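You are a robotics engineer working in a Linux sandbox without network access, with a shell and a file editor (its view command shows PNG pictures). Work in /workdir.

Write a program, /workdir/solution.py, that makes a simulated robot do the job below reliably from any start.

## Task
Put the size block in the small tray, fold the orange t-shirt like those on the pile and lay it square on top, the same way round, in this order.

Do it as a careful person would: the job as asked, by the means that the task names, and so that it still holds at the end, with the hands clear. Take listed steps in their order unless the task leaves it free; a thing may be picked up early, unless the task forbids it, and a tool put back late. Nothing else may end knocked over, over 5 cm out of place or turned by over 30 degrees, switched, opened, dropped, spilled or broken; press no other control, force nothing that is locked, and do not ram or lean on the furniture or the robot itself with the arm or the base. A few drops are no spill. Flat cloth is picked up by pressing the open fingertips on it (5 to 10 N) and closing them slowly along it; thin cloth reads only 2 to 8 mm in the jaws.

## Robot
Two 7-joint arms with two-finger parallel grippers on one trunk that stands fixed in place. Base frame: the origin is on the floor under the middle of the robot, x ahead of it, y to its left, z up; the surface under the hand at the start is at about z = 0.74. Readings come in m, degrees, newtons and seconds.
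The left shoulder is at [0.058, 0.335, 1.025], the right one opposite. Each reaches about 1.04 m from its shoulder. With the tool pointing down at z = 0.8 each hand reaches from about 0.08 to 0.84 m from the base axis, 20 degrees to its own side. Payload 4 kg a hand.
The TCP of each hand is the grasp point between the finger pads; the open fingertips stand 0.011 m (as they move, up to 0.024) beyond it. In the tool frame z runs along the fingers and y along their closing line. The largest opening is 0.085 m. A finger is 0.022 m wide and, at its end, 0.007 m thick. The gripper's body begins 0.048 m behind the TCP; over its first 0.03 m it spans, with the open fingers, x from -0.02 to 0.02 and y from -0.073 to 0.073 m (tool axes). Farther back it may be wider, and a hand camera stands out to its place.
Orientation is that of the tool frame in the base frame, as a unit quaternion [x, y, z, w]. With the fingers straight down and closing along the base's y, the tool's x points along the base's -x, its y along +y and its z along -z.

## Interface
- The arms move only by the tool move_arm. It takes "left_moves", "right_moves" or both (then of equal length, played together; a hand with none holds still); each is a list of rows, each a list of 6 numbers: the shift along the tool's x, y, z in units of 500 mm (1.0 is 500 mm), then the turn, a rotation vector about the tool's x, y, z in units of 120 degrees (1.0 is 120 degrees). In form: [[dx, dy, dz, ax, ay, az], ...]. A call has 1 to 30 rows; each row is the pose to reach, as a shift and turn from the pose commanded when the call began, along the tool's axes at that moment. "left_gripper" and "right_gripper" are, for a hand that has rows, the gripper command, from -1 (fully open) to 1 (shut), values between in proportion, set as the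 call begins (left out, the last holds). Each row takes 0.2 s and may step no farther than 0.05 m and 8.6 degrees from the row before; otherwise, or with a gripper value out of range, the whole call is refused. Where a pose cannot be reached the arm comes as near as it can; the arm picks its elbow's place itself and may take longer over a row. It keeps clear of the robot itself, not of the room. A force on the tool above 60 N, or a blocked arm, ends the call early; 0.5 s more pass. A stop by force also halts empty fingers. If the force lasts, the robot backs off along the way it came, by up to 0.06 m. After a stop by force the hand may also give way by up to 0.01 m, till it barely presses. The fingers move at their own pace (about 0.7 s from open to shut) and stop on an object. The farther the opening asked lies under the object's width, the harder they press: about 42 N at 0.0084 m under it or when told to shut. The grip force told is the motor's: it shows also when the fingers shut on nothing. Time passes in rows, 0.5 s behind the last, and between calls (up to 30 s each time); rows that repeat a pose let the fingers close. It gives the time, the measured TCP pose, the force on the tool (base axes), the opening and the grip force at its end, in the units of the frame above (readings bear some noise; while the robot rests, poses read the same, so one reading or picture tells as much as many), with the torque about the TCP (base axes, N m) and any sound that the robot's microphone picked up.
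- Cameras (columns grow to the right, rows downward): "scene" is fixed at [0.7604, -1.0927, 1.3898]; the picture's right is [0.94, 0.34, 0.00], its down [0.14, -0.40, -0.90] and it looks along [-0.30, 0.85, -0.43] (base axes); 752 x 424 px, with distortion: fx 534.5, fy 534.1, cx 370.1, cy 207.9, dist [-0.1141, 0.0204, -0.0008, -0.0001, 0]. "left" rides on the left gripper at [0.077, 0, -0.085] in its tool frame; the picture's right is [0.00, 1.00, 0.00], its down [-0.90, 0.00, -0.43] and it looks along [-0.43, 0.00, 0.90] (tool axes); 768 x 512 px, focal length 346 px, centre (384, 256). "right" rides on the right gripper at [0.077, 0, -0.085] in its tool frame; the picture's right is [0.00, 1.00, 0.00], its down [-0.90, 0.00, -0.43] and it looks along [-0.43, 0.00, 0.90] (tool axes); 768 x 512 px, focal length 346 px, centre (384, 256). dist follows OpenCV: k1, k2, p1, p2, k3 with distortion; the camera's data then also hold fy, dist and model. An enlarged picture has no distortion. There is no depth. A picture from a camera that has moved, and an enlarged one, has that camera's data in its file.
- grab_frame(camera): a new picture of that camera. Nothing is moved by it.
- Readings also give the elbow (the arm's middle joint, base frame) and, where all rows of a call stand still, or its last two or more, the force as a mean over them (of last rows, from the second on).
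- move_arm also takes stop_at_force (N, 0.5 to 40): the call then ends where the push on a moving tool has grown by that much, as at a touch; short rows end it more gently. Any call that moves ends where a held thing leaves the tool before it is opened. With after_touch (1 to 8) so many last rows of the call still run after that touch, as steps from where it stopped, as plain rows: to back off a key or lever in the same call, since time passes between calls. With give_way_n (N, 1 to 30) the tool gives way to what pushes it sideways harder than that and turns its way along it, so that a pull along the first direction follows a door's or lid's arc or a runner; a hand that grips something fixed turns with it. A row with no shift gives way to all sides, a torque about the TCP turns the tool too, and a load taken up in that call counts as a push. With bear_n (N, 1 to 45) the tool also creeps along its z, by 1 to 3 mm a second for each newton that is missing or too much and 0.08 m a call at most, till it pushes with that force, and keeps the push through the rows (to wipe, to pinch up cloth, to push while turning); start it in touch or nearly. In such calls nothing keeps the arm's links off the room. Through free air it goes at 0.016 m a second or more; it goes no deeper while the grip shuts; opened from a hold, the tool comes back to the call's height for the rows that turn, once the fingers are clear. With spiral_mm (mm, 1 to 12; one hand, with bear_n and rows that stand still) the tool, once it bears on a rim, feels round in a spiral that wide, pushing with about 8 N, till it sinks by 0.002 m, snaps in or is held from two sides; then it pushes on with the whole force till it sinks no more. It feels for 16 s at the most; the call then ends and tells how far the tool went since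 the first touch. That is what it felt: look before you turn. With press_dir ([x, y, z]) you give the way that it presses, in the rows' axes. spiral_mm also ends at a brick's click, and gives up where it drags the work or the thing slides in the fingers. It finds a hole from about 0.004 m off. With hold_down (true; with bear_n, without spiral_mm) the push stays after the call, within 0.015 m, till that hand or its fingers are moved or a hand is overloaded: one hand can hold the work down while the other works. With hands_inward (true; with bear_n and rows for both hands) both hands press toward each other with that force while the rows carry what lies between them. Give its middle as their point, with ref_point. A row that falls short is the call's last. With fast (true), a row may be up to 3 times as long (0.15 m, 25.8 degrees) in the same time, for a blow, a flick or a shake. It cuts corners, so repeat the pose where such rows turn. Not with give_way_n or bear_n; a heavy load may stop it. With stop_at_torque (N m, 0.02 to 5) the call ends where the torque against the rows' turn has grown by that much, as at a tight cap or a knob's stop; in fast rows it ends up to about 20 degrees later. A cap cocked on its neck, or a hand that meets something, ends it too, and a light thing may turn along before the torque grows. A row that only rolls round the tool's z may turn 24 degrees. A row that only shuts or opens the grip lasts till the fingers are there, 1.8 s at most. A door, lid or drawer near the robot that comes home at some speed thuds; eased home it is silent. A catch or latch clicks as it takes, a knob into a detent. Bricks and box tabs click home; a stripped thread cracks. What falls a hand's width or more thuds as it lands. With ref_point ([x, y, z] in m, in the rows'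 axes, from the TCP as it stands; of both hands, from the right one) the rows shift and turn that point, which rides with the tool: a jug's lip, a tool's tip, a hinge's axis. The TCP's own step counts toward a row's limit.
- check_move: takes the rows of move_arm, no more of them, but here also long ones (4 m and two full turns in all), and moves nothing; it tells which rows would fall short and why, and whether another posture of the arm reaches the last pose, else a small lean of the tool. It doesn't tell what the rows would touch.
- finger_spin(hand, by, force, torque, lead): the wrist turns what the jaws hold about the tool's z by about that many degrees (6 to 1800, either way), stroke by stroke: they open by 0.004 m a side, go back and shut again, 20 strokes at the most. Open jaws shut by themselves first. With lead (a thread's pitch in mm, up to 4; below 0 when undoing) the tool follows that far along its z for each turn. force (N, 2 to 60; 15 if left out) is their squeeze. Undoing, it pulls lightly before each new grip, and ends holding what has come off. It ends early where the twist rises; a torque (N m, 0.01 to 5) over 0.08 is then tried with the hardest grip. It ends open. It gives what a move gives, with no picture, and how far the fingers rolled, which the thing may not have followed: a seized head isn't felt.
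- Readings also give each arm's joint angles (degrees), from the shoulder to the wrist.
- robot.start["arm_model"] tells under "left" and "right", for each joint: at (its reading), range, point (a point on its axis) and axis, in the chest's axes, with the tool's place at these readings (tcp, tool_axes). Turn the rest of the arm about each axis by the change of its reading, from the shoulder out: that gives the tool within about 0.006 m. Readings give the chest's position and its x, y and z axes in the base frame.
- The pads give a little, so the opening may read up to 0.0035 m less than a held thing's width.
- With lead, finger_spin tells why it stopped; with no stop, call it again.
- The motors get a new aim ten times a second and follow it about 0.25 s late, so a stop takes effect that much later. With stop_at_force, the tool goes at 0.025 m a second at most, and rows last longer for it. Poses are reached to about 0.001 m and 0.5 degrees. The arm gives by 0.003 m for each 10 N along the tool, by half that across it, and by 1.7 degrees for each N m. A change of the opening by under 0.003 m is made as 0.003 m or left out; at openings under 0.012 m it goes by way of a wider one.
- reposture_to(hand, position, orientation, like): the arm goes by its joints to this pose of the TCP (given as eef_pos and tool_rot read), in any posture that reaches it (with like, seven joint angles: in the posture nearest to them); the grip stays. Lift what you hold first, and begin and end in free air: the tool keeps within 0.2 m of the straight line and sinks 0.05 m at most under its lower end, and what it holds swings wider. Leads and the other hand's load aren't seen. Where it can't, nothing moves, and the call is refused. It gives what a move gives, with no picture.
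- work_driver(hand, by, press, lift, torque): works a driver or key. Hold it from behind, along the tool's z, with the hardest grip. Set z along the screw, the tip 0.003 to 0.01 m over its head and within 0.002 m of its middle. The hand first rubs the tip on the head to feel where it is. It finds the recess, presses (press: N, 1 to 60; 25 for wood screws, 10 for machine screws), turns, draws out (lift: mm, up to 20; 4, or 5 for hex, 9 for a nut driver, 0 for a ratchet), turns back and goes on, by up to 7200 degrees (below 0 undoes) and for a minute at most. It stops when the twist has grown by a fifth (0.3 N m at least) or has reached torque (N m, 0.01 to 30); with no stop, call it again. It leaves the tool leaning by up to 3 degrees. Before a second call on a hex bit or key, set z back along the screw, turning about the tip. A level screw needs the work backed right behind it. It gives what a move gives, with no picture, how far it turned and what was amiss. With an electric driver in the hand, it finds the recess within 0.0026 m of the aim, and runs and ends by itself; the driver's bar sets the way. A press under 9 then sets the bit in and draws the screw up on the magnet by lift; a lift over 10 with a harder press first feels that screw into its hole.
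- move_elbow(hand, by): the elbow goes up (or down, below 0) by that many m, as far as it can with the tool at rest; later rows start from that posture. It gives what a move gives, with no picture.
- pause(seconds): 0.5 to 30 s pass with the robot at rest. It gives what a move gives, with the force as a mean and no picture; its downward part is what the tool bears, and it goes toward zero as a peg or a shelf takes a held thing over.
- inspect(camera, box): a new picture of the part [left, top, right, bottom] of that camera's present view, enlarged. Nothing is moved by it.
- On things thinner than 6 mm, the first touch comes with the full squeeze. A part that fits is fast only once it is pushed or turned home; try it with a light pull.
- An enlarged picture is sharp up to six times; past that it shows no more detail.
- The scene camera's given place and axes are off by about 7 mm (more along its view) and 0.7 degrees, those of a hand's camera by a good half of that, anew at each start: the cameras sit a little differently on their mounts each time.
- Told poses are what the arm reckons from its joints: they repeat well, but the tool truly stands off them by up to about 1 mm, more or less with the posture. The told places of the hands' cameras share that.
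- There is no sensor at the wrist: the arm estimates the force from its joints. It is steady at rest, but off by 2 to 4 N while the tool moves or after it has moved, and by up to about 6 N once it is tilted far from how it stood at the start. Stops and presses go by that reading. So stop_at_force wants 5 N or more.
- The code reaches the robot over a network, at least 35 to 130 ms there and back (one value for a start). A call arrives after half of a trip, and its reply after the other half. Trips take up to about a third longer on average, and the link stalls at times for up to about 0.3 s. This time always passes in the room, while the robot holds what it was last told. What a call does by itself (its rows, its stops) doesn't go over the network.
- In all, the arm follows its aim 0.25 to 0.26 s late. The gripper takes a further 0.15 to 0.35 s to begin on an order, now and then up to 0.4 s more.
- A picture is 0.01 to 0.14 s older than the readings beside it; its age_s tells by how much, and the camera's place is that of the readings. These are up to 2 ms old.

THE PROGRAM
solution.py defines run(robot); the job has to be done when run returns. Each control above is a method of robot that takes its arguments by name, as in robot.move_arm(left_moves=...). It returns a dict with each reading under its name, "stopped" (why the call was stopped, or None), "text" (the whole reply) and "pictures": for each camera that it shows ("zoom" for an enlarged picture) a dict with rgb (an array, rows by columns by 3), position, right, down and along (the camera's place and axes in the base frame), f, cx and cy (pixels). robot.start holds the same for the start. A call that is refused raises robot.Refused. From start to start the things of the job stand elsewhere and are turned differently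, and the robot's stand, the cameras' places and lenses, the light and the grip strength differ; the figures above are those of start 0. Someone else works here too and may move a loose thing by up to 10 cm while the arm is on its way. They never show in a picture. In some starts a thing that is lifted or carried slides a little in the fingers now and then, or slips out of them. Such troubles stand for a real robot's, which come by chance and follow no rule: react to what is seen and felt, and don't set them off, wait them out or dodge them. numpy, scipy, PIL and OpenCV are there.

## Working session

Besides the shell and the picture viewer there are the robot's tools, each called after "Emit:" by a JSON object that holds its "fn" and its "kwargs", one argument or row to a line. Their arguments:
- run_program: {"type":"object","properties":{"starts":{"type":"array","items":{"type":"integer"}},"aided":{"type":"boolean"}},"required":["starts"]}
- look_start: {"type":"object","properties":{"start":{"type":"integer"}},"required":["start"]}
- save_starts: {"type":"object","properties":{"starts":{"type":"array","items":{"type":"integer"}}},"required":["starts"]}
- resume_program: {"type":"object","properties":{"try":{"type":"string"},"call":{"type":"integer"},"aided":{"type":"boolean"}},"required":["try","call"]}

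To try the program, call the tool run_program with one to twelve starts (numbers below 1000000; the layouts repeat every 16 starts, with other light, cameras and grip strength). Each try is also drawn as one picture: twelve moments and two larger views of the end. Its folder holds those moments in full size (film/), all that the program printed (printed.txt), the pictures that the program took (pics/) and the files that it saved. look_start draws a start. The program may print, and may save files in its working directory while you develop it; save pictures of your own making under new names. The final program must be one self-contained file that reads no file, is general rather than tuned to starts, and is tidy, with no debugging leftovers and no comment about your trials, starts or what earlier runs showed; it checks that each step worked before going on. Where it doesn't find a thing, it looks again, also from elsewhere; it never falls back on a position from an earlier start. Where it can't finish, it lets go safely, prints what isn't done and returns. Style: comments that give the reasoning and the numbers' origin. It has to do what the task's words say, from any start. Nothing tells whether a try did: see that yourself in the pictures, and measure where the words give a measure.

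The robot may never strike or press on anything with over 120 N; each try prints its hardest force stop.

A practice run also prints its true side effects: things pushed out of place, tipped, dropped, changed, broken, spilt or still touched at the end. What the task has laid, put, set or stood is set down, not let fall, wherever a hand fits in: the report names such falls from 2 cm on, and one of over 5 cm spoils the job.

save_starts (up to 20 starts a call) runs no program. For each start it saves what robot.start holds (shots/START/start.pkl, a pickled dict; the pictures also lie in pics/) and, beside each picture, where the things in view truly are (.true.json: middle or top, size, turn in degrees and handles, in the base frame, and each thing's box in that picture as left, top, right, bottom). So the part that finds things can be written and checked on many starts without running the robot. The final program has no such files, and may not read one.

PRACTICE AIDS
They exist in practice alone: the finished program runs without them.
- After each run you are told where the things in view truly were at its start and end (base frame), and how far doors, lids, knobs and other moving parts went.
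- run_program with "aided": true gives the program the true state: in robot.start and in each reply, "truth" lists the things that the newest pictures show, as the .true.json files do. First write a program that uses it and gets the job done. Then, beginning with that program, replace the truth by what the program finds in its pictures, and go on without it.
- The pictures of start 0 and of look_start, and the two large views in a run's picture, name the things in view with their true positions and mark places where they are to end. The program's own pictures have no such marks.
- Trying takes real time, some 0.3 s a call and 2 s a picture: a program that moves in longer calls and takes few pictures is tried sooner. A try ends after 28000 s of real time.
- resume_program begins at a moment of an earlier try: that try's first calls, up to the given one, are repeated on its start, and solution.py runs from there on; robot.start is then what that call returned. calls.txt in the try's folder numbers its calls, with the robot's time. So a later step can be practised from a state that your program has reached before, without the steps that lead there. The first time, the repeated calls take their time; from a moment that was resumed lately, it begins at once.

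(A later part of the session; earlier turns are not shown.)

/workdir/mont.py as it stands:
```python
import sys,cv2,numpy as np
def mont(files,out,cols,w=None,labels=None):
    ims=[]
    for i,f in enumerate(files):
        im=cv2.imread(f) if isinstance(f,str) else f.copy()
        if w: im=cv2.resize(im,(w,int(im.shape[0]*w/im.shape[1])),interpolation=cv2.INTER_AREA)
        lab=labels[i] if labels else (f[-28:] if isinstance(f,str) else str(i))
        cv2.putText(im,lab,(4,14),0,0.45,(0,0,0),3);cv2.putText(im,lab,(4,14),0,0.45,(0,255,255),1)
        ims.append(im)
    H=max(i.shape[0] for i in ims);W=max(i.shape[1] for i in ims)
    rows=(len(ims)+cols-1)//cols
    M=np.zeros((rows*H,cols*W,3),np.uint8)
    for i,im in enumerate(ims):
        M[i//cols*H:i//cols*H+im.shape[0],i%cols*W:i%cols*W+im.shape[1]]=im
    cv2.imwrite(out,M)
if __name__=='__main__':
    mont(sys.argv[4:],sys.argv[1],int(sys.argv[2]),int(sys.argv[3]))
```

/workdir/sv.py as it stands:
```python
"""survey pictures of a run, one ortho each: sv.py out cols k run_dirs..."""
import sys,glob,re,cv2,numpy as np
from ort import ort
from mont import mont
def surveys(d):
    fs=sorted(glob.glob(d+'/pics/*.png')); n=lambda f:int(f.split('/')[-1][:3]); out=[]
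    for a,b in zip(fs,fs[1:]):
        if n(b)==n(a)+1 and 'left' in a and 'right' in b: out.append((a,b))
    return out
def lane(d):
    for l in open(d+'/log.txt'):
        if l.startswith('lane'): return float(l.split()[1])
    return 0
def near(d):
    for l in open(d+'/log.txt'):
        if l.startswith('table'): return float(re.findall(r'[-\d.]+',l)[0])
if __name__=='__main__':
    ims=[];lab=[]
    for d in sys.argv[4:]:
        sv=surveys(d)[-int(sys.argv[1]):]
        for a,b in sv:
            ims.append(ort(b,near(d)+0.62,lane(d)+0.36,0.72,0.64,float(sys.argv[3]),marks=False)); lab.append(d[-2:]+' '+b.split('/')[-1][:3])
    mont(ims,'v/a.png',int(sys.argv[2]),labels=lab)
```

Emit:
{"fn": "run_program", "kwargs": {
  "starts": [80,81,82,83,86,87,89,90,91,92,94,95],
  "aided": true
}}

```text
start 80: the program crashed; ended at 70 s after 38 calls; force stops 0; side effects: none; picture: runs/024_start80/film.png
truly, at the start (base frame, m): size block middle [0.549, -0.363, 0.811], turned -60.0 degrees; tee dish top [0.448, 0.259, 0.744], turned -38.0 degrees; orange t-shirt middle [0.632, -0.028, 0.773], its own corners (two of the hem, then the upper outer ends) [[0.619, -0.078, 0.775], [0.604, -0.059, 0.741], [0.629, 0.012, 0.741], [0.687, -0.135, 0.751]], the middle of its top edge [0.695, -0.018, 0.742], 17% lying open; folded orange t-shirt middle [0.571, -0.35, 0.792], turned -68.0 degrees; folded orange t-shirt middle [0.578, -0.356, 0.771], turned -67.0 degrees; folded orange t-shirt middle [0.581, -0.347, 0.75], turned -70.0 degrees; small tray middle [0.448, 0.259, 0.748], turned -38.0 degrees
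truly, at the end (base frame, m): size block middle [0.549, -0.363, 0.811], turned -60.0 degrees; tee dish top [0.772, 0.381, 0.744], turned 0.0 degrees; orange t-shirt middle [0.632, -0.028, 0.773], its own corners (two of the hem, then the upper outer ends) [[0.619, -0.078, 0.775], [0.604, -0.059, 0.741], [0.629, 0.012, 0.741], [0.687, -0.135, 0.751]], the middle of its top edge [0.695, -0.018, 0.742], 17% lying open
Traceback (most recent call last):
  File "solution.py", line 1206, in run
    job.fold()
    ~~~~~~~~^^
  File "solution.py", line 1153, in fold
    shirt, pose = self.spread_out(ATTEMPTS)
                  ~~~~~~~~~~~~~~~^^^^^^^^^^
  File "solution.py", line 1043, in spread_out
    'sleeves %.3f %.3f' % (shirt.span(pose, 1), shirt.span(pose, -1)), 'pose', pose.centre, round(pose.angle, 1), 'truth', truth(self.arms) and truth(self.arms)['own_corners'])
                           ~~~~~~~~~~^^^^^^^^^
  File "solution.py", line 902, in span
    return local[local[:, 0] < 0.17, 1].max()
           ~~~~~~~~~~~~~~~~~~~~~~~~~~~~~~~~^^
ValueError: zero-size array to reduction operation maximum which has no identity

start 81: the program crashed; ended at 60 s after 35 calls; force stops 0; side effects: none; picture: runs/024_start81/film.png
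truly, at the start (base frame, m): size block middle [0.523, -0.317, 0.811], turned -107.0 degrees; tee dish top [0.512, 0.411, 0.744], turned 18.0 degrees; orange t-shirt middle [0.617, 0.048, 0.773], its own corners (two of the hem, then the upper outer ends) [[0.606, -0.002, 0.775], [0.59, 0.017, 0.741], [0.611, 0.088, 0.741], [0.677, -0.056, 0.751]], the middle of its top edge [0.679, 0.062, 0.742], 17% lying open; folded orange t-shirt middle [0.547, -0.325, 0.792], turned -115.0 degrees; folded orange t-shirt middle [0.546, -0.33, 0.771], turned -114.0 degrees; small tray middle [0.512, 0.411, 0.748], turned 18.0 degrees; folded orange t-shirt middle [0.554, -0.325, 0.75], turned -117.0 degrees
truly, at the end (base frame, m): size block middle [0.523, -0.317, 0.811], turned -107.0 degrees; tee dish top [0.516, 0.49, 0.744], turned 0.0 degrees; orange t-shirt middle [0.617, 0.048, 0.773], its own corners (two of the hem, then the upper outer ends) [[0.606, -0.002, 0.775], [0.59, 0.017, 0.741], [0.611, 0.088, 0.741], [0.677, -0.056, 0.751]], the middle of its top edge [0.679, 0.062, 0.742], 17% lying open
Traceback (most recent call last):
  File "solution.py", line 1206, in run
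    job.fold()
    ~~~~~~~~^^
  File "solution.py", line 1153, in fold
    shirt, pose = self.spread_out(ATTEMPTS)
                  ~~~~~~~~~~~~~~~^^^^^^^^^^
  File "solution.py", line 1043, in spread_out
    'sleeves %.3f %.3f' % (shirt.span(pose, 1), shirt.span(pose, -1)), 'pose', pose.centre, round(pose.angle, 1), 'truth', truth(self.arms) and truth(self.arms)['own_corners'])
                           ~~~~~~~~~~^^^^^^^^^
  File "solution.py", line 902, in span
    return local[local[:, 0] < 0.17, 1].max()
           ~~~~~~~~~~~~~~~~~~~~~~~~~~~~~~~~^^
ValueError: zero-size array to reduction operation maximum which has no identity

start 82: the program crashed; ended at 98 s after 46 calls; force stops 0; side effects: none; picture: runs/024_start82/film.png
truly, at the start (base frame, m): size block middle [0.434, -0.326, 0.811], turned -96.0 degrees; tee dish top [0.333, 0.298, 0.744], turned 6.0 degrees; orange t-shirt middle [0.477, 0.123, 0.773], its own corners (two of the hem, then the upper outer ends) [[0.442, 0.085, 0.775], [0.438, 0.11, 0.741], [0.493, 0.16, 0.741], [0.476, 0.003, 0.751]], the middle of its top edge [0.537, 0.103, 0.742], 18% lying open; folded orange t-shirt middle [0.46, -0.329, 0.792], turned -104.0 degrees; folded orange t-shirt middle [0.46, -0.344, 0.771], turned -103.0 degrees; small tray middle [0.333, 0.298, 0.748], turned 6.0 degrees; folded orange t-shirt middle [0.467, -0.337, 0.75], turned -105.0 degrees
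truly, at the end (base frame, m): size block middle [0.434, -0.326, 0.811], turned -96.0 degrees; tee dish top [0.341, 0.471, 0.744], turned 0.0 degrees; orange t-shirt middle [0.477, 0.123, 0.773], its own corners (two of the hem, then the upper outer ends) [[0.442, 0.085, 0.775], [0.438, 0.11, 0.741], [0.493, 0.16, 0.741], [0.476, 0.003, 0.751]], the middle of its top edge [0.537, 0.103, 0.742], 18% lying open
Traceback (most recent call last):
  File "solution.py", line 1206, in run
    job.fold()
    ~~~~~~~~^^
  File "solution.py", line 1153, in fold
    shirt, pose = self.spread_out(ATTEMPTS)
                  ~~~~~~~~~~~~~~~^^^^^^^^^^
  File "solution.py", line 1043, in spread_out
    'sleeves %.3f %.3f' % (shirt.span(pose, 1), shirt.span(pose, -1)), 'pose', pose.centre, round(pose.angle, 1), 'truth', truth(self.arms) and truth(self.arms)['own_corners'])
                           ~~~~~~~~~~^^^^^^^^^
  File "solution.py", line 902, in span
    return local[local[:, 0] < 0.17, 1].max()
           ~~~~~~~~~~~~~~~~~~~~~~~~~~~~~~~~^^
ValueError: zero-size array to reduction operation maximum which has no identity

start 83: the program crashed; ended at 71 s after 40 calls; force stops 0; side effects: none; picture: runs/024_start83/film.png
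truly, at the start (base frame, m): size block middle [0.498, -0.567, 0.811], turned -58.0 degrees; tee dish top [0.442, 0.114, 0.744], turned -14.0 degrees; orange t-shirt middle [0.489, -0.071, 0.773], its own corners (two of the hem, then the upper outer ends) [[0.465, -0.117, 0.775], [0.454, -0.095, 0.741], [0.494, -0.031, 0.741], [0.52, -0.187, 0.751]], the middle of its top edge [0.552, -0.074, 0.742], 17% lying open; small tray middle [0.442, 0.114, 0.748], turned -14.0 degrees; folded orange t-shirt middle [0.52, -0.554, 0.792], turned -66.0 degrees; folded orange t-shirt middle [0.526, -0.559, 0.771], turned -65.0 degrees; folded orange t-shirt middle [0.529, -0.552, 0.75], turned -67.0 degrees
truly, at the end (base frame, m): size block middle [0.498, -0.567, 0.811], turned -58.0 degrees; tee dish top [0.44, 0.258, 0.744], turned 0.0 degrees; orange t-shirt middle [0.489, -0.071, 0.773], its own corners (two of the hem, then the upper outer ends) [[0.465, -0.117, 0.775], [0.454, -0.095, 0.741], [0.494, -0.031, 0.741], [0.52, -0.187, 0.751]], the middle of its top edge [0.552, -0.074, 0.742], 17% lying open
Traceback (most recent call last):
  File "solution.py", line 1206, in run
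    job.fold()
    ~~~~~~~~^^
  File "solution.py", line 1153, in fold
    shirt, pose = self.spread_out(ATTEMPTS)
                  ~~~~~~~~~~~~~~~^^^^^^^^^^
  File "solution.py", line 1043, in spread_out
    'sleeves %.3f %.3f' % (shirt.span(pose, 1), shirt.span(pose, -1)), 'pose', pose.centre, round(pose.angle, 1), 'truth', truth(self.arms) and truth(self.arms)['own_corners'])
                           ~~~~~~~~~~^^^^^^^^^
  File "solution.py", line 902, in span
    return local[local[:, 0] < 0.17, 1].max()
           ~~~~~~~~~~~~~~~~~~~~~~~~~~~~~~~~^^
ValueError: zero-size array to reduction operation maximum which has no identity

start 86: the program crashed; ended at 63 s after 35 calls; force stops 0; side effects: none; picture: runs/024_start86/film.png
truly, at the start (base frame, m): size block middle [0.57, -0.316, 0.811], turned -66.0 degrees; tee dish top [0.506, 0.349, 0.744], turned 20.0 degrees; orange t-shirt middle [0.481, -0.01, 0.773], its own corners (two of the hem, then the upper outer ends) [[0.447, -0.049, 0.775], [0.442, -0.025, 0.741], [0.495, 0.028, 0.741], [0.483, -0.13, 0.751]], the middle of its top edge [0.541, -0.028, 0.742], 18% lying open; folded orange t-shirt middle [0.594, -0.306, 0.792], turned -74.0 degrees; folded orange t-shirt middle [0.6, -0.307, 0.771], turned -73.0 degrees; folded orange t-shirt middle [0.604, -0.299, 0.75], turned -76.0 degrees; small tray middle [0.506, 0.349, 0.748], turned 20.0 degrees
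truly, at the end (base frame, m): size block middle [0.57, -0.316, 0.811], turned -66.0 degrees; tee dish top [0.722, 0.419, 0.744], turned 0.0 degrees; orange t-shirt middle [0.481, -0.01, 0.773], its own corners (two of the hem, then the upper outer ends) [[0.447, -0.049, 0.775], [0.442, -0.025, 0.741], [0.495, 0.028, 0.741], [0.483, -0.13, 0.751]], the middle of its top edge [0.541, -0.028, 0.742], 18% lying open
Traceback (most recent call last):
  File "solution.py", line 1206, in run
    job.fold()
    ~~~~~~~~^^
  File "solution.py", line 1153, in fold
    shirt, pose = self.spread_out(ATTEMPTS)
                  ~~~~~~~~~~~~~~~^^^^^^^^^^
  File "solution.py", line 1043, in spread_out
    'sleeves %.3f %.3f' % (shirt.span(pose, 1), shirt.span(pose, -1)), 'pose', pose.centre, round(pose.angle, 1), 'truth', truth(self.arms) and truth(self.arms)['own_corners'])
                           ~~~~~~~~~~^^^^^^^^^
  File "solution.py", line 902, in span
    return local[local[:, 0] < 0.17, 1].max()
           ~~~~~~~~~~~~~~~~~~~~~~~~~~~~~~~~^^
ValueError: zero-size array to reduction operation maximum which has no identity

start 87: the program ran to its end; ended at 327 s after 162 calls; force stops 0; side effects: none; picture: runs/024_start87/film.png
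truly, at the start (base frame, m): size block middle [0.661, -0.444, 0.811], turned -85.0 degrees; tee dish top [0.5, 0.166, 0.744], turned 16.0 degrees; orange t-shirt middle [0.592, -0.001, 0.773], its own corners (two of the hem, then the upper outer ends) [[0.567, -0.046, 0.775], [0.557, -0.023, 0.741], [0.598, 0.039, 0.741], [0.62, -0.118, 0.751]], the middle of its top edge [0.655, -0.005, 0.742], 18% lying open; small tray middle [0.5, 0.166, 0.748], turned 16.0 degrees; folded orange t-shirt middle [0.686, -0.442, 0.792], turned -93.0 degrees; folded orange t-shirt middle [0.688, -0.45, 0.771], turned -92.0 degrees; folded orange t-shirt middle [0.694, -0.447, 0.75], turned -94.0 degrees
truly, at the end (base frame, m): size block middle [0.661, -0.444, 0.811], turned -85.0 degrees; tee dish top [0.501, 0.329, 0.744], turned 0.0 degrees; orange t-shirt middle [0.692, -0.448, 0.816], its own corners (two of the hem, then the upper outer ends) [[0.751, -0.343, 0.806], [0.741, -0.552, 0.793], [0.735, -0.479, 0.817], [0.747, -0.448, 0.805]], the middle of its top edge [0.817, -0.459, 0.786], 32% lying open; folded orange t-shirt middle [0.686, -0.442, 0.792], turned -93.0 degrees; folded orange t-shirt middle [0.688, -0.45, 0.771], turned -92.0 degrees; folded orange t-shirt middle [0.694, -0.447, 0.75], turned -94.0 degrees

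start 89: the program crashed; ended at 101 s after 47 calls; force stops 0; side effects: none; picture: runs/024_start89/film.png
truly, at the start (base frame, m): size block middle [0.515, -0.54, 0.811], turned -72.0 degrees; tee dish top [0.365, 0.067, 0.744], turned 23.0 degrees; orange t-shirt middle [0.426, -0.18, 0.773], its own corners (two of the hem, then the upper outer ends) [[0.41, -0.229, 0.775], [0.396, -0.208, 0.741], [0.425, -0.14, 0.741], [0.474, -0.29, 0.751]], the middle of its top edge [0.489, -0.173, 0.742], 17% lying open; small tray middle [0.365, 0.067, 0.748], turned 23.0 degrees; folded orange t-shirt middle [0.54, -0.532, 0.792], turned -80.0 degrees; folded orange t-shirt middle [0.546, -0.533, 0.771], turned -79.0 degrees; folded orange t-shirt middle [0.551, -0.526, 0.75], turned -81.0 degrees
truly, at the end (base frame, m): size block middle [0.515, -0.54, 0.811], turned -72.0 degrees; tee dish top [0.369, 0.259, 0.744], turned 0.0 degrees; orange t-shirt middle [0.426, -0.18, 0.773], its own corners (two of the hem, then the upper outer ends) [[0.41, -0.229, 0.775], [0.396, -0.208, 0.741], [0.425, -0.14, 0.741], [0.474, -0.29, 0.751]], the middle of its top edge [0.489, -0.173, 0.742], 17% lying open
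Traceback (most recent call last):
  File "solution.py", line 1206, in run
    job.fold()
    ~~~~~~~~^^
  File "solution.py", line 1153, in fold
    shirt, pose = self.spread_out(ATTEMPTS)
                  ~~~~~~~~~~~~~~~^^^^^^^^^^
  File "solution.py", line 1043, in spread_out
    'sleeves %.3f %.3f' % (shirt.span(pose, 1), shirt.span(pose, -1)), 'pose', pose.centre, round(pose.angle, 1), 'truth', truth(self.arms) and truth(self.arms)['own_corners'])
                           ~~~~~~~~~~^^^^^^^^^
  File "solution.py", line 902, in span
    return local[local[:, 0] < 0.17, 1].max()
           ~~~~~~~~~~~~~~~~~~~~~~~~~~~~~~~~^^
ValueError: zero-size array to reduction operation maximum which has no identity

start 90: the program crashed; ended at 61 s after 35 calls; force stops 0; side effects: none; picture: runs/024_start90/film.png
truly, at the start (base frame, m): size block middle [0.568, -0.42, 0.811], turned -97.0 degrees; tee dish top [0.475, 0.221, 0.744], turned 27.0 degrees; orange t-shirt middle [0.501, -0.061, 0.773], its own corners (two of the hem, then the upper outer ends) [[0.473, -0.104, 0.775], [0.465, -0.081, 0.741], [0.509, -0.021, 0.741], [0.521, -0.179, 0.751]], the middle of its top edge [0.564, -0.069, 0.742], 18% lying open; folded orange t-shirt middle [0.593, -0.424, 0.792], turned -105.0 degrees; folded orange t-shirt middle [0.594, -0.438, 0.771], turned -103.0 degrees; folded orange t-shirt middle [0.601, -0.431, 0.75], turned -106.0 degrees; small tray middle [0.475, 0.221, 0.748], turned 27.0 degrees
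truly, at the end (base frame, m): size block middle [0.568, -0.42, 0.811], turned -97.0 degrees; tee dish top [0.477, 0.371, 0.744], turned 0.0 degrees; orange t-shirt middle [0.501, -0.061, 0.773], its own corners (two of the hem, then the upper outer ends) [[0.473, -0.104, 0.775], [0.465, -0.081, 0.741], [0.509, -0.021, 0.741], [0.521, -0.179, 0.751]], the middle of its top edge [0.564, -0.069, 0.742], 18% lying open
Traceback (most recent call last):
  File "solution.py", line 1206, in run
    job.fold()
    ~~~~~~~~^^
  File "solution.py", line 1153, in fold
    shirt, pose = self.spread_out(ATTEMPTS)
                  ~~~~~~~~~~~~~~~^^^^^^^^^^
  File "solution.py", line 1043, in spread_out
    'sleeves %.3f %.3f' % (shirt.span(pose, 1), shirt.span(pose, -1)), 'pose', pose.centre, round(pose.angle, 1), 'truth', truth(self.arms) and truth(self.arms)['own_corners'])
                           ~~~~~~~~~~^^^^^^^^^
  File "solution.py", line 902, in span
    return local[local[:, 0] < 0.17, 1].max()
           ~~~~~~~~~~~~~~~~~~~~~~~~~~~~~~~~^^
ValueError: zero-size array to reduction operation maximum which has no identity

start 91: the program crashed; ended at 61 s after 35 calls; force stops 0; side effects: none; picture: runs/024_start91/film.png
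truly, at the start (base frame, m): size block middle [0.563, -0.338, 0.811], turned -88.0 degrees; tee dish top [0.601, 0.315, 0.744], turned 30.0 degrees; orange t-shirt middle [0.538, -0.094, 0.773], its own corners (two of the hem, then the upper outer ends) [[0.515, -0.14, 0.775], [0.503, -0.118, 0.741], [0.542, -0.054, 0.741], [0.57, -0.21, 0.751]], the middle of its top edge [0.601, -0.096, 0.742], 18% lying open; small tray middle [0.601, 0.315, 0.748], turned 30.0 degrees; folded orange t-shirt middle [0.589, -0.337, 0.792], turned -96.0 degrees; folded orange t-shirt middle [0.591, -0.348, 0.771], turned -95.0 degrees; folded orange t-shirt middle [0.597, -0.345, 0.75], turned -97.0 degrees
truly, at the end (base frame, m): size block middle [0.563, -0.338, 0.811], turned -88.0 degrees; tee dish top [0.766, 0.369, 0.744], turned 0.0 degrees; orange t-shirt middle [0.538, -0.094, 0.773], its own corners (two of the hem, then the upper outer ends) [[0.515, -0.14, 0.775], [0.503, -0.118, 0.741], [0.542, -0.054, 0.741], [0.57, -0.21, 0.751]], the middle of its top edge [0.601, -0.096, 0.742], 18% lying open
Traceback (most recent call last):
  File "solution.py", line 1206, in run
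    job.fold()
    ~~~~~~~~^^
  File "solution.py", line 1153, in fold
    shirt, pose = self.spread_out(ATTEMPTS)
                  ~~~~~~~~~~~~~~~^^^^^^^^^^
  File "solution.py", line 1043, in spread_out
    'sleeves %.3f %.3f' % (shirt.span(pose, 1), shirt.span(pose, -1)), 'pose', pose.centre, round(pose.angle, 1), 'truth', truth(self.arms) and truth(self.arms)['own_corners'])
                           ~~~~~~~~~~^^^^^^^^^
  File "solution.py", line 902, in span
    return local[local[:, 0] < 0.17, 1].max()
           ~~~~~~~~~~~~~~~~~~~~~~~~~~~~~~~~^^
ValueError: zero-size array to reduction operation maximum which has no identity

start 92: the program ran to its end; ended at 339 s after 162 calls; force stops 0; side effects: none; picture: runs/024_start92/film.png
truly, at the start (base frame, m): size block middle [0.591, -0.412, 0.811], turned -106.0 degrees; tee dish top [0.607, 0.243, 0.744], turned 5.0 degrees; orange t-shirt middle [0.711, -0.076, 0.773], its own corners (two of the hem, then the upper outer ends) [[0.67, -0.107, 0.775], [0.67, -0.082, 0.741], [0.733, -0.042, 0.741], [0.689, -0.194, 0.751]], the middle of its top edge [0.767, -0.106, 0.742], 17% lying open; folded orange t-shirt middle [0.615, -0.42, 0.792], turned -114.0 degrees; small tray middle [0.607, 0.243, 0.748], turned 5.0 degrees; folded orange t-shirt middle [0.615, -0.426, 0.771], turned -113.0 degrees; folded orange t-shirt middle [0.622, -0.421, 0.75], turned -116.0 degrees
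truly, at the end (base frame, m): size block middle [0.591, -0.412, 0.811], turned -106.0 degrees; tee dish top [0.816, 0.311, 0.744], turned 0.0 degrees; orange t-shirt middle [0.621, -0.423, 0.814], its own corners (two of the hem, then the upper outer ends) [[0.712, -0.36, 0.809], [0.612, -0.536, 0.779], [0.664, -0.476, 0.814], [0.661, -0.424, 0.813]], the middle of its top edge [0.739, -0.468, 0.776], 33% lying open; folded orange t-shirt middle [0.615, -0.42, 0.792], turned -114.0 degrees; folded orange t-shirt middle [0.615, -0.426, 0.771], turned -113.0 degrees; folded orange t-shirt middle [0.622, -0.421, 0.75], turned -116.0 degrees

start 94: the program crashed; ended at 49 s after 33 calls; force stops 0; side effects: none; picture: runs/024_start94/film.png
truly, at the start (base frame, m): size block middle [0.687, -0.393, 0.811], turned -67.0 degrees; tee dish top [0.591, 0.211, 0.744], turned 7.0 degrees; orange t-shirt middle [0.666, -0.119, 0.773], its own corners (two of the hem, then the upper outer ends) [[0.632, -0.158, 0.775], [0.627, -0.133, 0.741], [0.681, -0.081, 0.741], [0.667, -0.239, 0.751]], the middle of its top edge [0.726, -0.137, 0.742], 18% lying open; small tray middle [0.591, 0.211, 0.748], turned 7.0 degrees; folded orange t-shirt middle [0.711, -0.384, 0.792], turned -75.0 degrees; folded orange t-shirt middle [0.717, -0.385, 0.771], turned -74.0 degrees; folded orange t-shirt middle [0.721, -0.377, 0.75], turned -76.0 degrees
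truly, at the end (base frame, m): size block middle [0.687, -0.393, 0.811], turned -67.0 degrees; tee dish top [0.817, 0.331, 0.744], turned 0.0 degrees; orange t-shirt middle [0.666, -0.119, 0.773], its own corners (two of the hem, then the upper outer ends) [[0.632, -0.158, 0.775], [0.627, -0.133, 0.741], [0.681, -0.081, 0.741], [0.667, -0.239, 0.751]], the middle of its top edge [0.726, -0.137, 0.742], 18% lying open
Traceback (most recent call last):
  File "solution.py", line 1206, in run
    job.fold()
    ~~~~~~~~^^
  File "solution.py", line 1153, in fold
    shirt, pose = self.spread_out(ATTEMPTS)
                  ~~~~~~~~~~~~~~~^^^^^^^^^^
  File "solution.py", line 1043, in spread_out
    'sleeves %.3f %.3f' % (shirt.span(pose, 1), shirt.span(pose, -1)), 'pose', pose.centre, round(pose.angle, 1), 'truth', truth(self.arms) and truth(self.arms)['own_corners'])
                           ~~~~~~~~~~^^^^^^^^^
  File "solution.py", line 902, in span
    return local[local[:, 0] < 0.17, 1].max()
           ~~~~~~~~~~~~~~~~~~~~~~~~~~~~~~~~^^
ValueError: zero-size array to reduction operation maximum which has no identity

start 95: the program crashed; ended at 83 s after 38 calls; force stops 0; side effects: none; picture: runs/024_start95/film.png
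truly, at the start (base frame, m): size block middle [0.629, -0.484, 0.811], turned -74.0 degrees; tee dish top [0.568, 0.302, 0.744], turned -32.0 degrees; orange t-shirt middle [0.584, -0.053, 0.773], its own corners (two of the hem, then the upper outer ends) [[0.544, -0.085, 0.775], [0.543, -0.06, 0.741], [0.606, -0.019, 0.741], [0.563, -0.171, 0.751]], the middle of its top edge [0.64, -0.082, 0.742], 18% lying open; small tray middle [0.568, 0.302, 0.748], turned -32.0 degrees
truly, at the end (base frame, m): size block middle [0.629, -0.484, 0.811], turned -74.0 degrees; tee dish top [0.567, 0.309, 0.744], turned 0.0 degrees; orange t-shirt middle [0.584, -0.053, 0.773], its own corners (two of the hem, then the upper outer ends) [[0.544, -0.085, 0.775], [0.543, -0.06, 0.741], [0.606, -0.019, 0.741], [0.563, -0.171, 0.751]], the middle of its top edge [0.64, -0.082, 0.742], 18% lying open
Traceback (most recent call last):
  File "solution.py", line 1206, in run
    job.fold()
    ~~~~~~~~^^
  File "solution.py", line 1153, in fold
    shirt, pose = self.spread_out(ATTEMPTS)
                  ~~~~~~~~~~~~~~~^^^^^^^^^^
  File "solution.py", line 1043, in spread_out
    'sleeves %.3f %.3f' % (shirt.span(pose, 1), shirt.span(pose, -1)), 'pose', pose.centre, round(pose.angle, 1), 'truth', truth(self.arms) and truth(self.arms)['own_corners'])
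                           ~~~~~~~~~~^^^^^^^^^
  File "solution.py", line 902, in span
    return local[local[:, 0] < 0.17, 1].max()
           ~~~~~~~~~~~~~~~~~~~~~~~~~~~~~~~~^^
ValueError: zero-size array to reduction operation maximum which has no identity
```

```bash
cd /workdir && sed -i 's/return local\[local\[:, 0\] < 0.17, 1\].max()/return local[local[:, 0] < 0.17, 1].max(initial=0)/' parts/50_shirt.py && for s in 87 92; do echo == $s; grep -E '^(SHIRT|trouble|STRIP|BUNDLE|TOP|END|side|half|variant)' runs/024_start$s/log.txt | cut -c1-330; done; python fv.py 1 runs/024_start87 runs/024_start92; cat fv.py zv.py
```

```text
== 87
variant 0
SHIRT area 0.031 front False wing 0.0102 amiss 0.1050 sleeves -0.082 0.127 pose [ 0.357 -0.16 ] 56.5 truth [[0.567, -0.046, 0.775], [0.557, -0.023, 0.741], [0.598, 0.039, 0.741], [0.62, -0.118, 0.751]]
SHIRT area 0.107 front True wing 0.0020 amiss 0.0498 sleeves 0.264 0.226 pose [0.706 0.15 ] -135.4 truth [[0.688, -0.067, 0.759], [0.492, -0.304, 0.754], [0.794, -0.126, 0.744], [0.484, 0.249, 0.751]]
SHIRT area 0.154 front False wing 0.0043 amiss 0.0017 sleeves 0.229 0.187 pose [ 0.441 -0.05 ] 1.2 truth [[0.9, 0.118, 0.752], [0.899, -0.211, 0.748], [0.555, -0.196, 0.741], [0.61, 0.159, 0.741]]
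SHIRT area 0.162 front False wing 0.0041 amiss 0.0004 sleeves 0.223 0.227 pose [ 0.426 -0.01 ] -3.9 truth [[0.895, 0.123, 0.745], [0.881, -0.21, 0.743], [0.537, -0.224, 0.741], [0.588, 0.18, 0.741]]
side left tip [0.13  0.218] corner [0.464 0.163] {'left': (np.float64(-3.9392944544893567), 30), 'right': (np.float64(16.060705545510643), 35)} {'left': 0.0, 'right': -40.0}
side right tip [ 0.113 -0.22 ] corner [ 0.477 -0.162] {'right': (np.float64(-3.9392944544893567), 25), 'left': (np.float64(-23.939294454489357), 35)} {'right': 0.0, 'left': 40.0}
TOP strip 0.79
STRIP [0.257 0.   ] 3.6051325218192574 [0.457 0.211] out 0.011584676454302306
half 0.05464240686927908 {'left': array([0.901, 0.032]), 'right': array([ 0.912, -0.117])} {'left': (np.float64(-37.8341619326701), 40), 'right': (np.float64(44.6658380673299), 40)} -0.2393365652405096
TOP bundle 0.808
BUNDLE [ 0.156 -0.009] 0.8124827170500453 [0.235 0.215] out 0.012360963671096556
END 1161 [0.07  0.002] [ 0.003 -0.018] [0.029 0.022] {'name': 'orange t-shirt', 'centre': [0.692, -0.448, 0.816], 'corners': [[0.583, -0.35, 0.818], [0.591, -0.546, 0.812], [0.82, -0.556, 0.796], [0.816, -0.336, 0.789]], 'top_z': 0.844, 'own_corners': [[0.751, -0.343, 0.806], [0.741, -0.552, 0.793], [0.735, -0.479, 0.817], [0.74
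== 92
variant 1
SHIRT area 0.030 front False wing 0.0102 amiss 0.1141 sleeves 0.262 -0.024 pose [ 0.607 -0.251] 13.0 truth [[0.67, -0.107, 0.775], [0.67, -0.082, 0.741], [0.733, -0.042, 0.741], [0.689, -0.194, 0.751]]
SHIRT area 0.101 front True wing 0.0020 amiss 0.0546 sleeves 0.267 0.216 pose [0.7   0.215] -133.6 truth [[0.71, -0.001, 0.754], [0.509, -0.247, 0.742], [0.799, -0.064, 0.743], [0.504, 0.314, 0.758]]
SHIRT area 0.144 front False wing 0.0058 amiss 0.0065 sleeves 0.188 0.206 pose [0.447 0.046] -1.4 truth [[0.876, 0.169, 0.752], [0.892, -0.101, 0.743], [0.602, -0.107, 0.754], [0.623, 0.166, 0.772]]
SHIRT area 0.157 front False wing 0.0052 amiss 0.0006 sleeves 0.196 0.238 pose [0.432 0.023] 0.9 truth [[0.889, 0.198, 0.752], [0.913, -0.141, 0.742], [0.576, -0.21, 0.754], [0.589, 0.149, 0.754]]
side left tip [0.122 0.184] corner [0.467 0.163] {'left': (np.float64(0.9167032890276232), 25), 'right': (np.float64(20.916703289027623), 35)} {'left': 0.0, 'right': -40.0}
side right tip [ 0.139 -0.234] corner [ 0.473 -0.157] {'right': (np.float64(0.9167032890276232), 30), 'left': (np.float64(-19.083296710972377), 35)} {'right': 0.0, 'left': 40.0}
TOP strip 0.78
STRIP [0.259 0.004] 4.18626836322332 [0.453 0.22 ] out 0.024477984671428157
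half 0.06035106433311192 {'left': array([0.915, 0.111]), 'right': array([ 0.913, -0.049])} {'left': (np.float64(-39.89702834774906), 40), 'right': (np.float64(35.10297165225094), 40)} -0.24333662446947973
TOP bundle 0.799
BUNDLE [ 0.157 -0.003] -2.8257967253179004 [0.24  0.228] out 0.009398772396222804
END 1093 [0.069 0.003] [ 0.003 -0.032] [0.019 0.014] {'name': 'orange t-shirt', 'centre': [0.621, -0.423, 0.814], 'corners': [[0.483, -0.486, 0.8], [0.68, -0.577, 0.779], [0.78, -0.369, 0.783], [0.56, -0.288, 0.83]], 'top_z': 0.843, 'own_corners': [[0.712, -0.36, 0.809], [0.612, -0.536, 0.779], [0.664, -0.476, 0.814], [0.661, -0
"""fold stage pictures: fv.py k dirs"""
import sys,glob,re,cv2,numpy as np
from sv import *
from t5 import folder
k=float(sys.argv[1]); ims=[];lab=[]
for d in sys.argv[2:]:
    F=folder(d); sv=surveys(d)[-4:]; fs=sorted(glob.glob(d+'/pics/*.png'))
    for a,b in sv:
        ims.append(ort(b,max(near(d)+0.03,0.25)+0.52,lane(d)+0.28,0.56,0.56,k,marks=False)); lab.append(d[-3:]+' '+b.split('/')[-1][:3])
    top=[f for f in fs if 'right' in f][-3]; c=F.pile.centre
    im=ort(top,c[0]+0.19,c[1]+0.19,0.38,0.38,k*56/38,z=0.07,marks=False); n=500*k*56/38
    b=F.pile.facing(0); b.half=np.array([0.122,0.1075])
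    cv2.polylines(im,[np.round(np.stack([(c[1]+0.19-b.corners()[:,1])*n,(c[0]+0.19-b.corners()[:,0])*n],-1)).astype(np.int32)],True,(0,255,0),1)
    ims.append(im); lab.append('end')
mont(ims,'v/a.png',5,labels=lab)
import sys,glob,cv2
from mont import mont
ims=[];lab=[]
for d in sys.argv[2:]:
    fs=sorted(glob.glob(d+'/pics/*.png')); z=[f for f in fs if 'zoom' in f][-3:]; r=[f for f in fs if 'right' in f][-2:]
    for f in z: ims.append(cv2.resize(cv2.imread(f),(400,320),interpolation=cv2.INTER_AREA)); lab.append(d[-3:]+' '+f[-12:-4])
    for f in r: ims.append(cv2.resize(cv2.imread(f)[60:340,209:559],(400,320),interpolation=cv2.INTER_CUBIC)); lab.append(f[-13:-4])
mont(ims,'v/a.png',5,labels=lab,w=int(sys.argv[1]))
```

View /workdir/v/a.png

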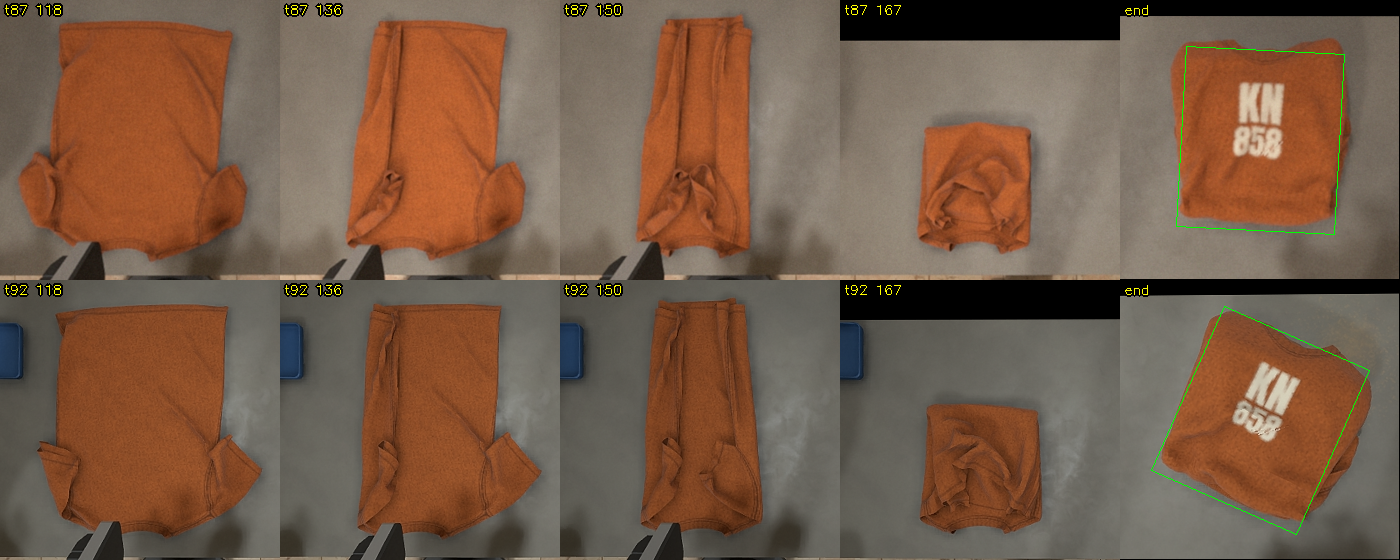

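```bash
cd /workdir && python zv.py 400 runs/024_start87 runs/024_start92 && grep -E '^END' runs/024_start{87,92}/log.txt
```

```text
runs/024_start87/log.txt:END 1161 [0.07  0.002] [ 0.003 -0.018] [0.029 0.022] {'name': 'orange t-shirt', 'centre': [0.692, -0.448, 0.816], 'corners': [[0.583, -0.35, 0.818], [0.591, -0.546, 0.812], [0.82, -0.556, 0.796], [0.816, -0.336, 0.789]], 'top_z': 0.844, 'own_corners': [[0.751, -0.343, 0.806], [0.741, -0.552, 0.793], [0.735, -0.479, 0.817], [0.747, -0.448, 0.805]], 'lies_open': 0.32, 'neck': [0.817, -0.459, 0.786]}
runs/024_start92/log.txt:END 1093 [0.069 0.003] [ 0.003 -0.032] [0.019 0.014] {'name': 'orange t-shirt', 'centre': [0.621, -0.423, 0.814], 'corners': [[0.483, -0.486, 0.8], [0.68, -0.577, 0.779], [0.78, -0.369, 0.783], [0.56, -0.288, 0.83]], 'top_z': 0.843, 'own_corners': [[0.712, -0.36, 0.809], [0.612, -0.536, 0.779], [0.664, -0.476, 0.814], [0.661, -0.424, 0.813]], 'lies_open': 0.33, 'neck': [0.739, -0.468, 0.776]}
```

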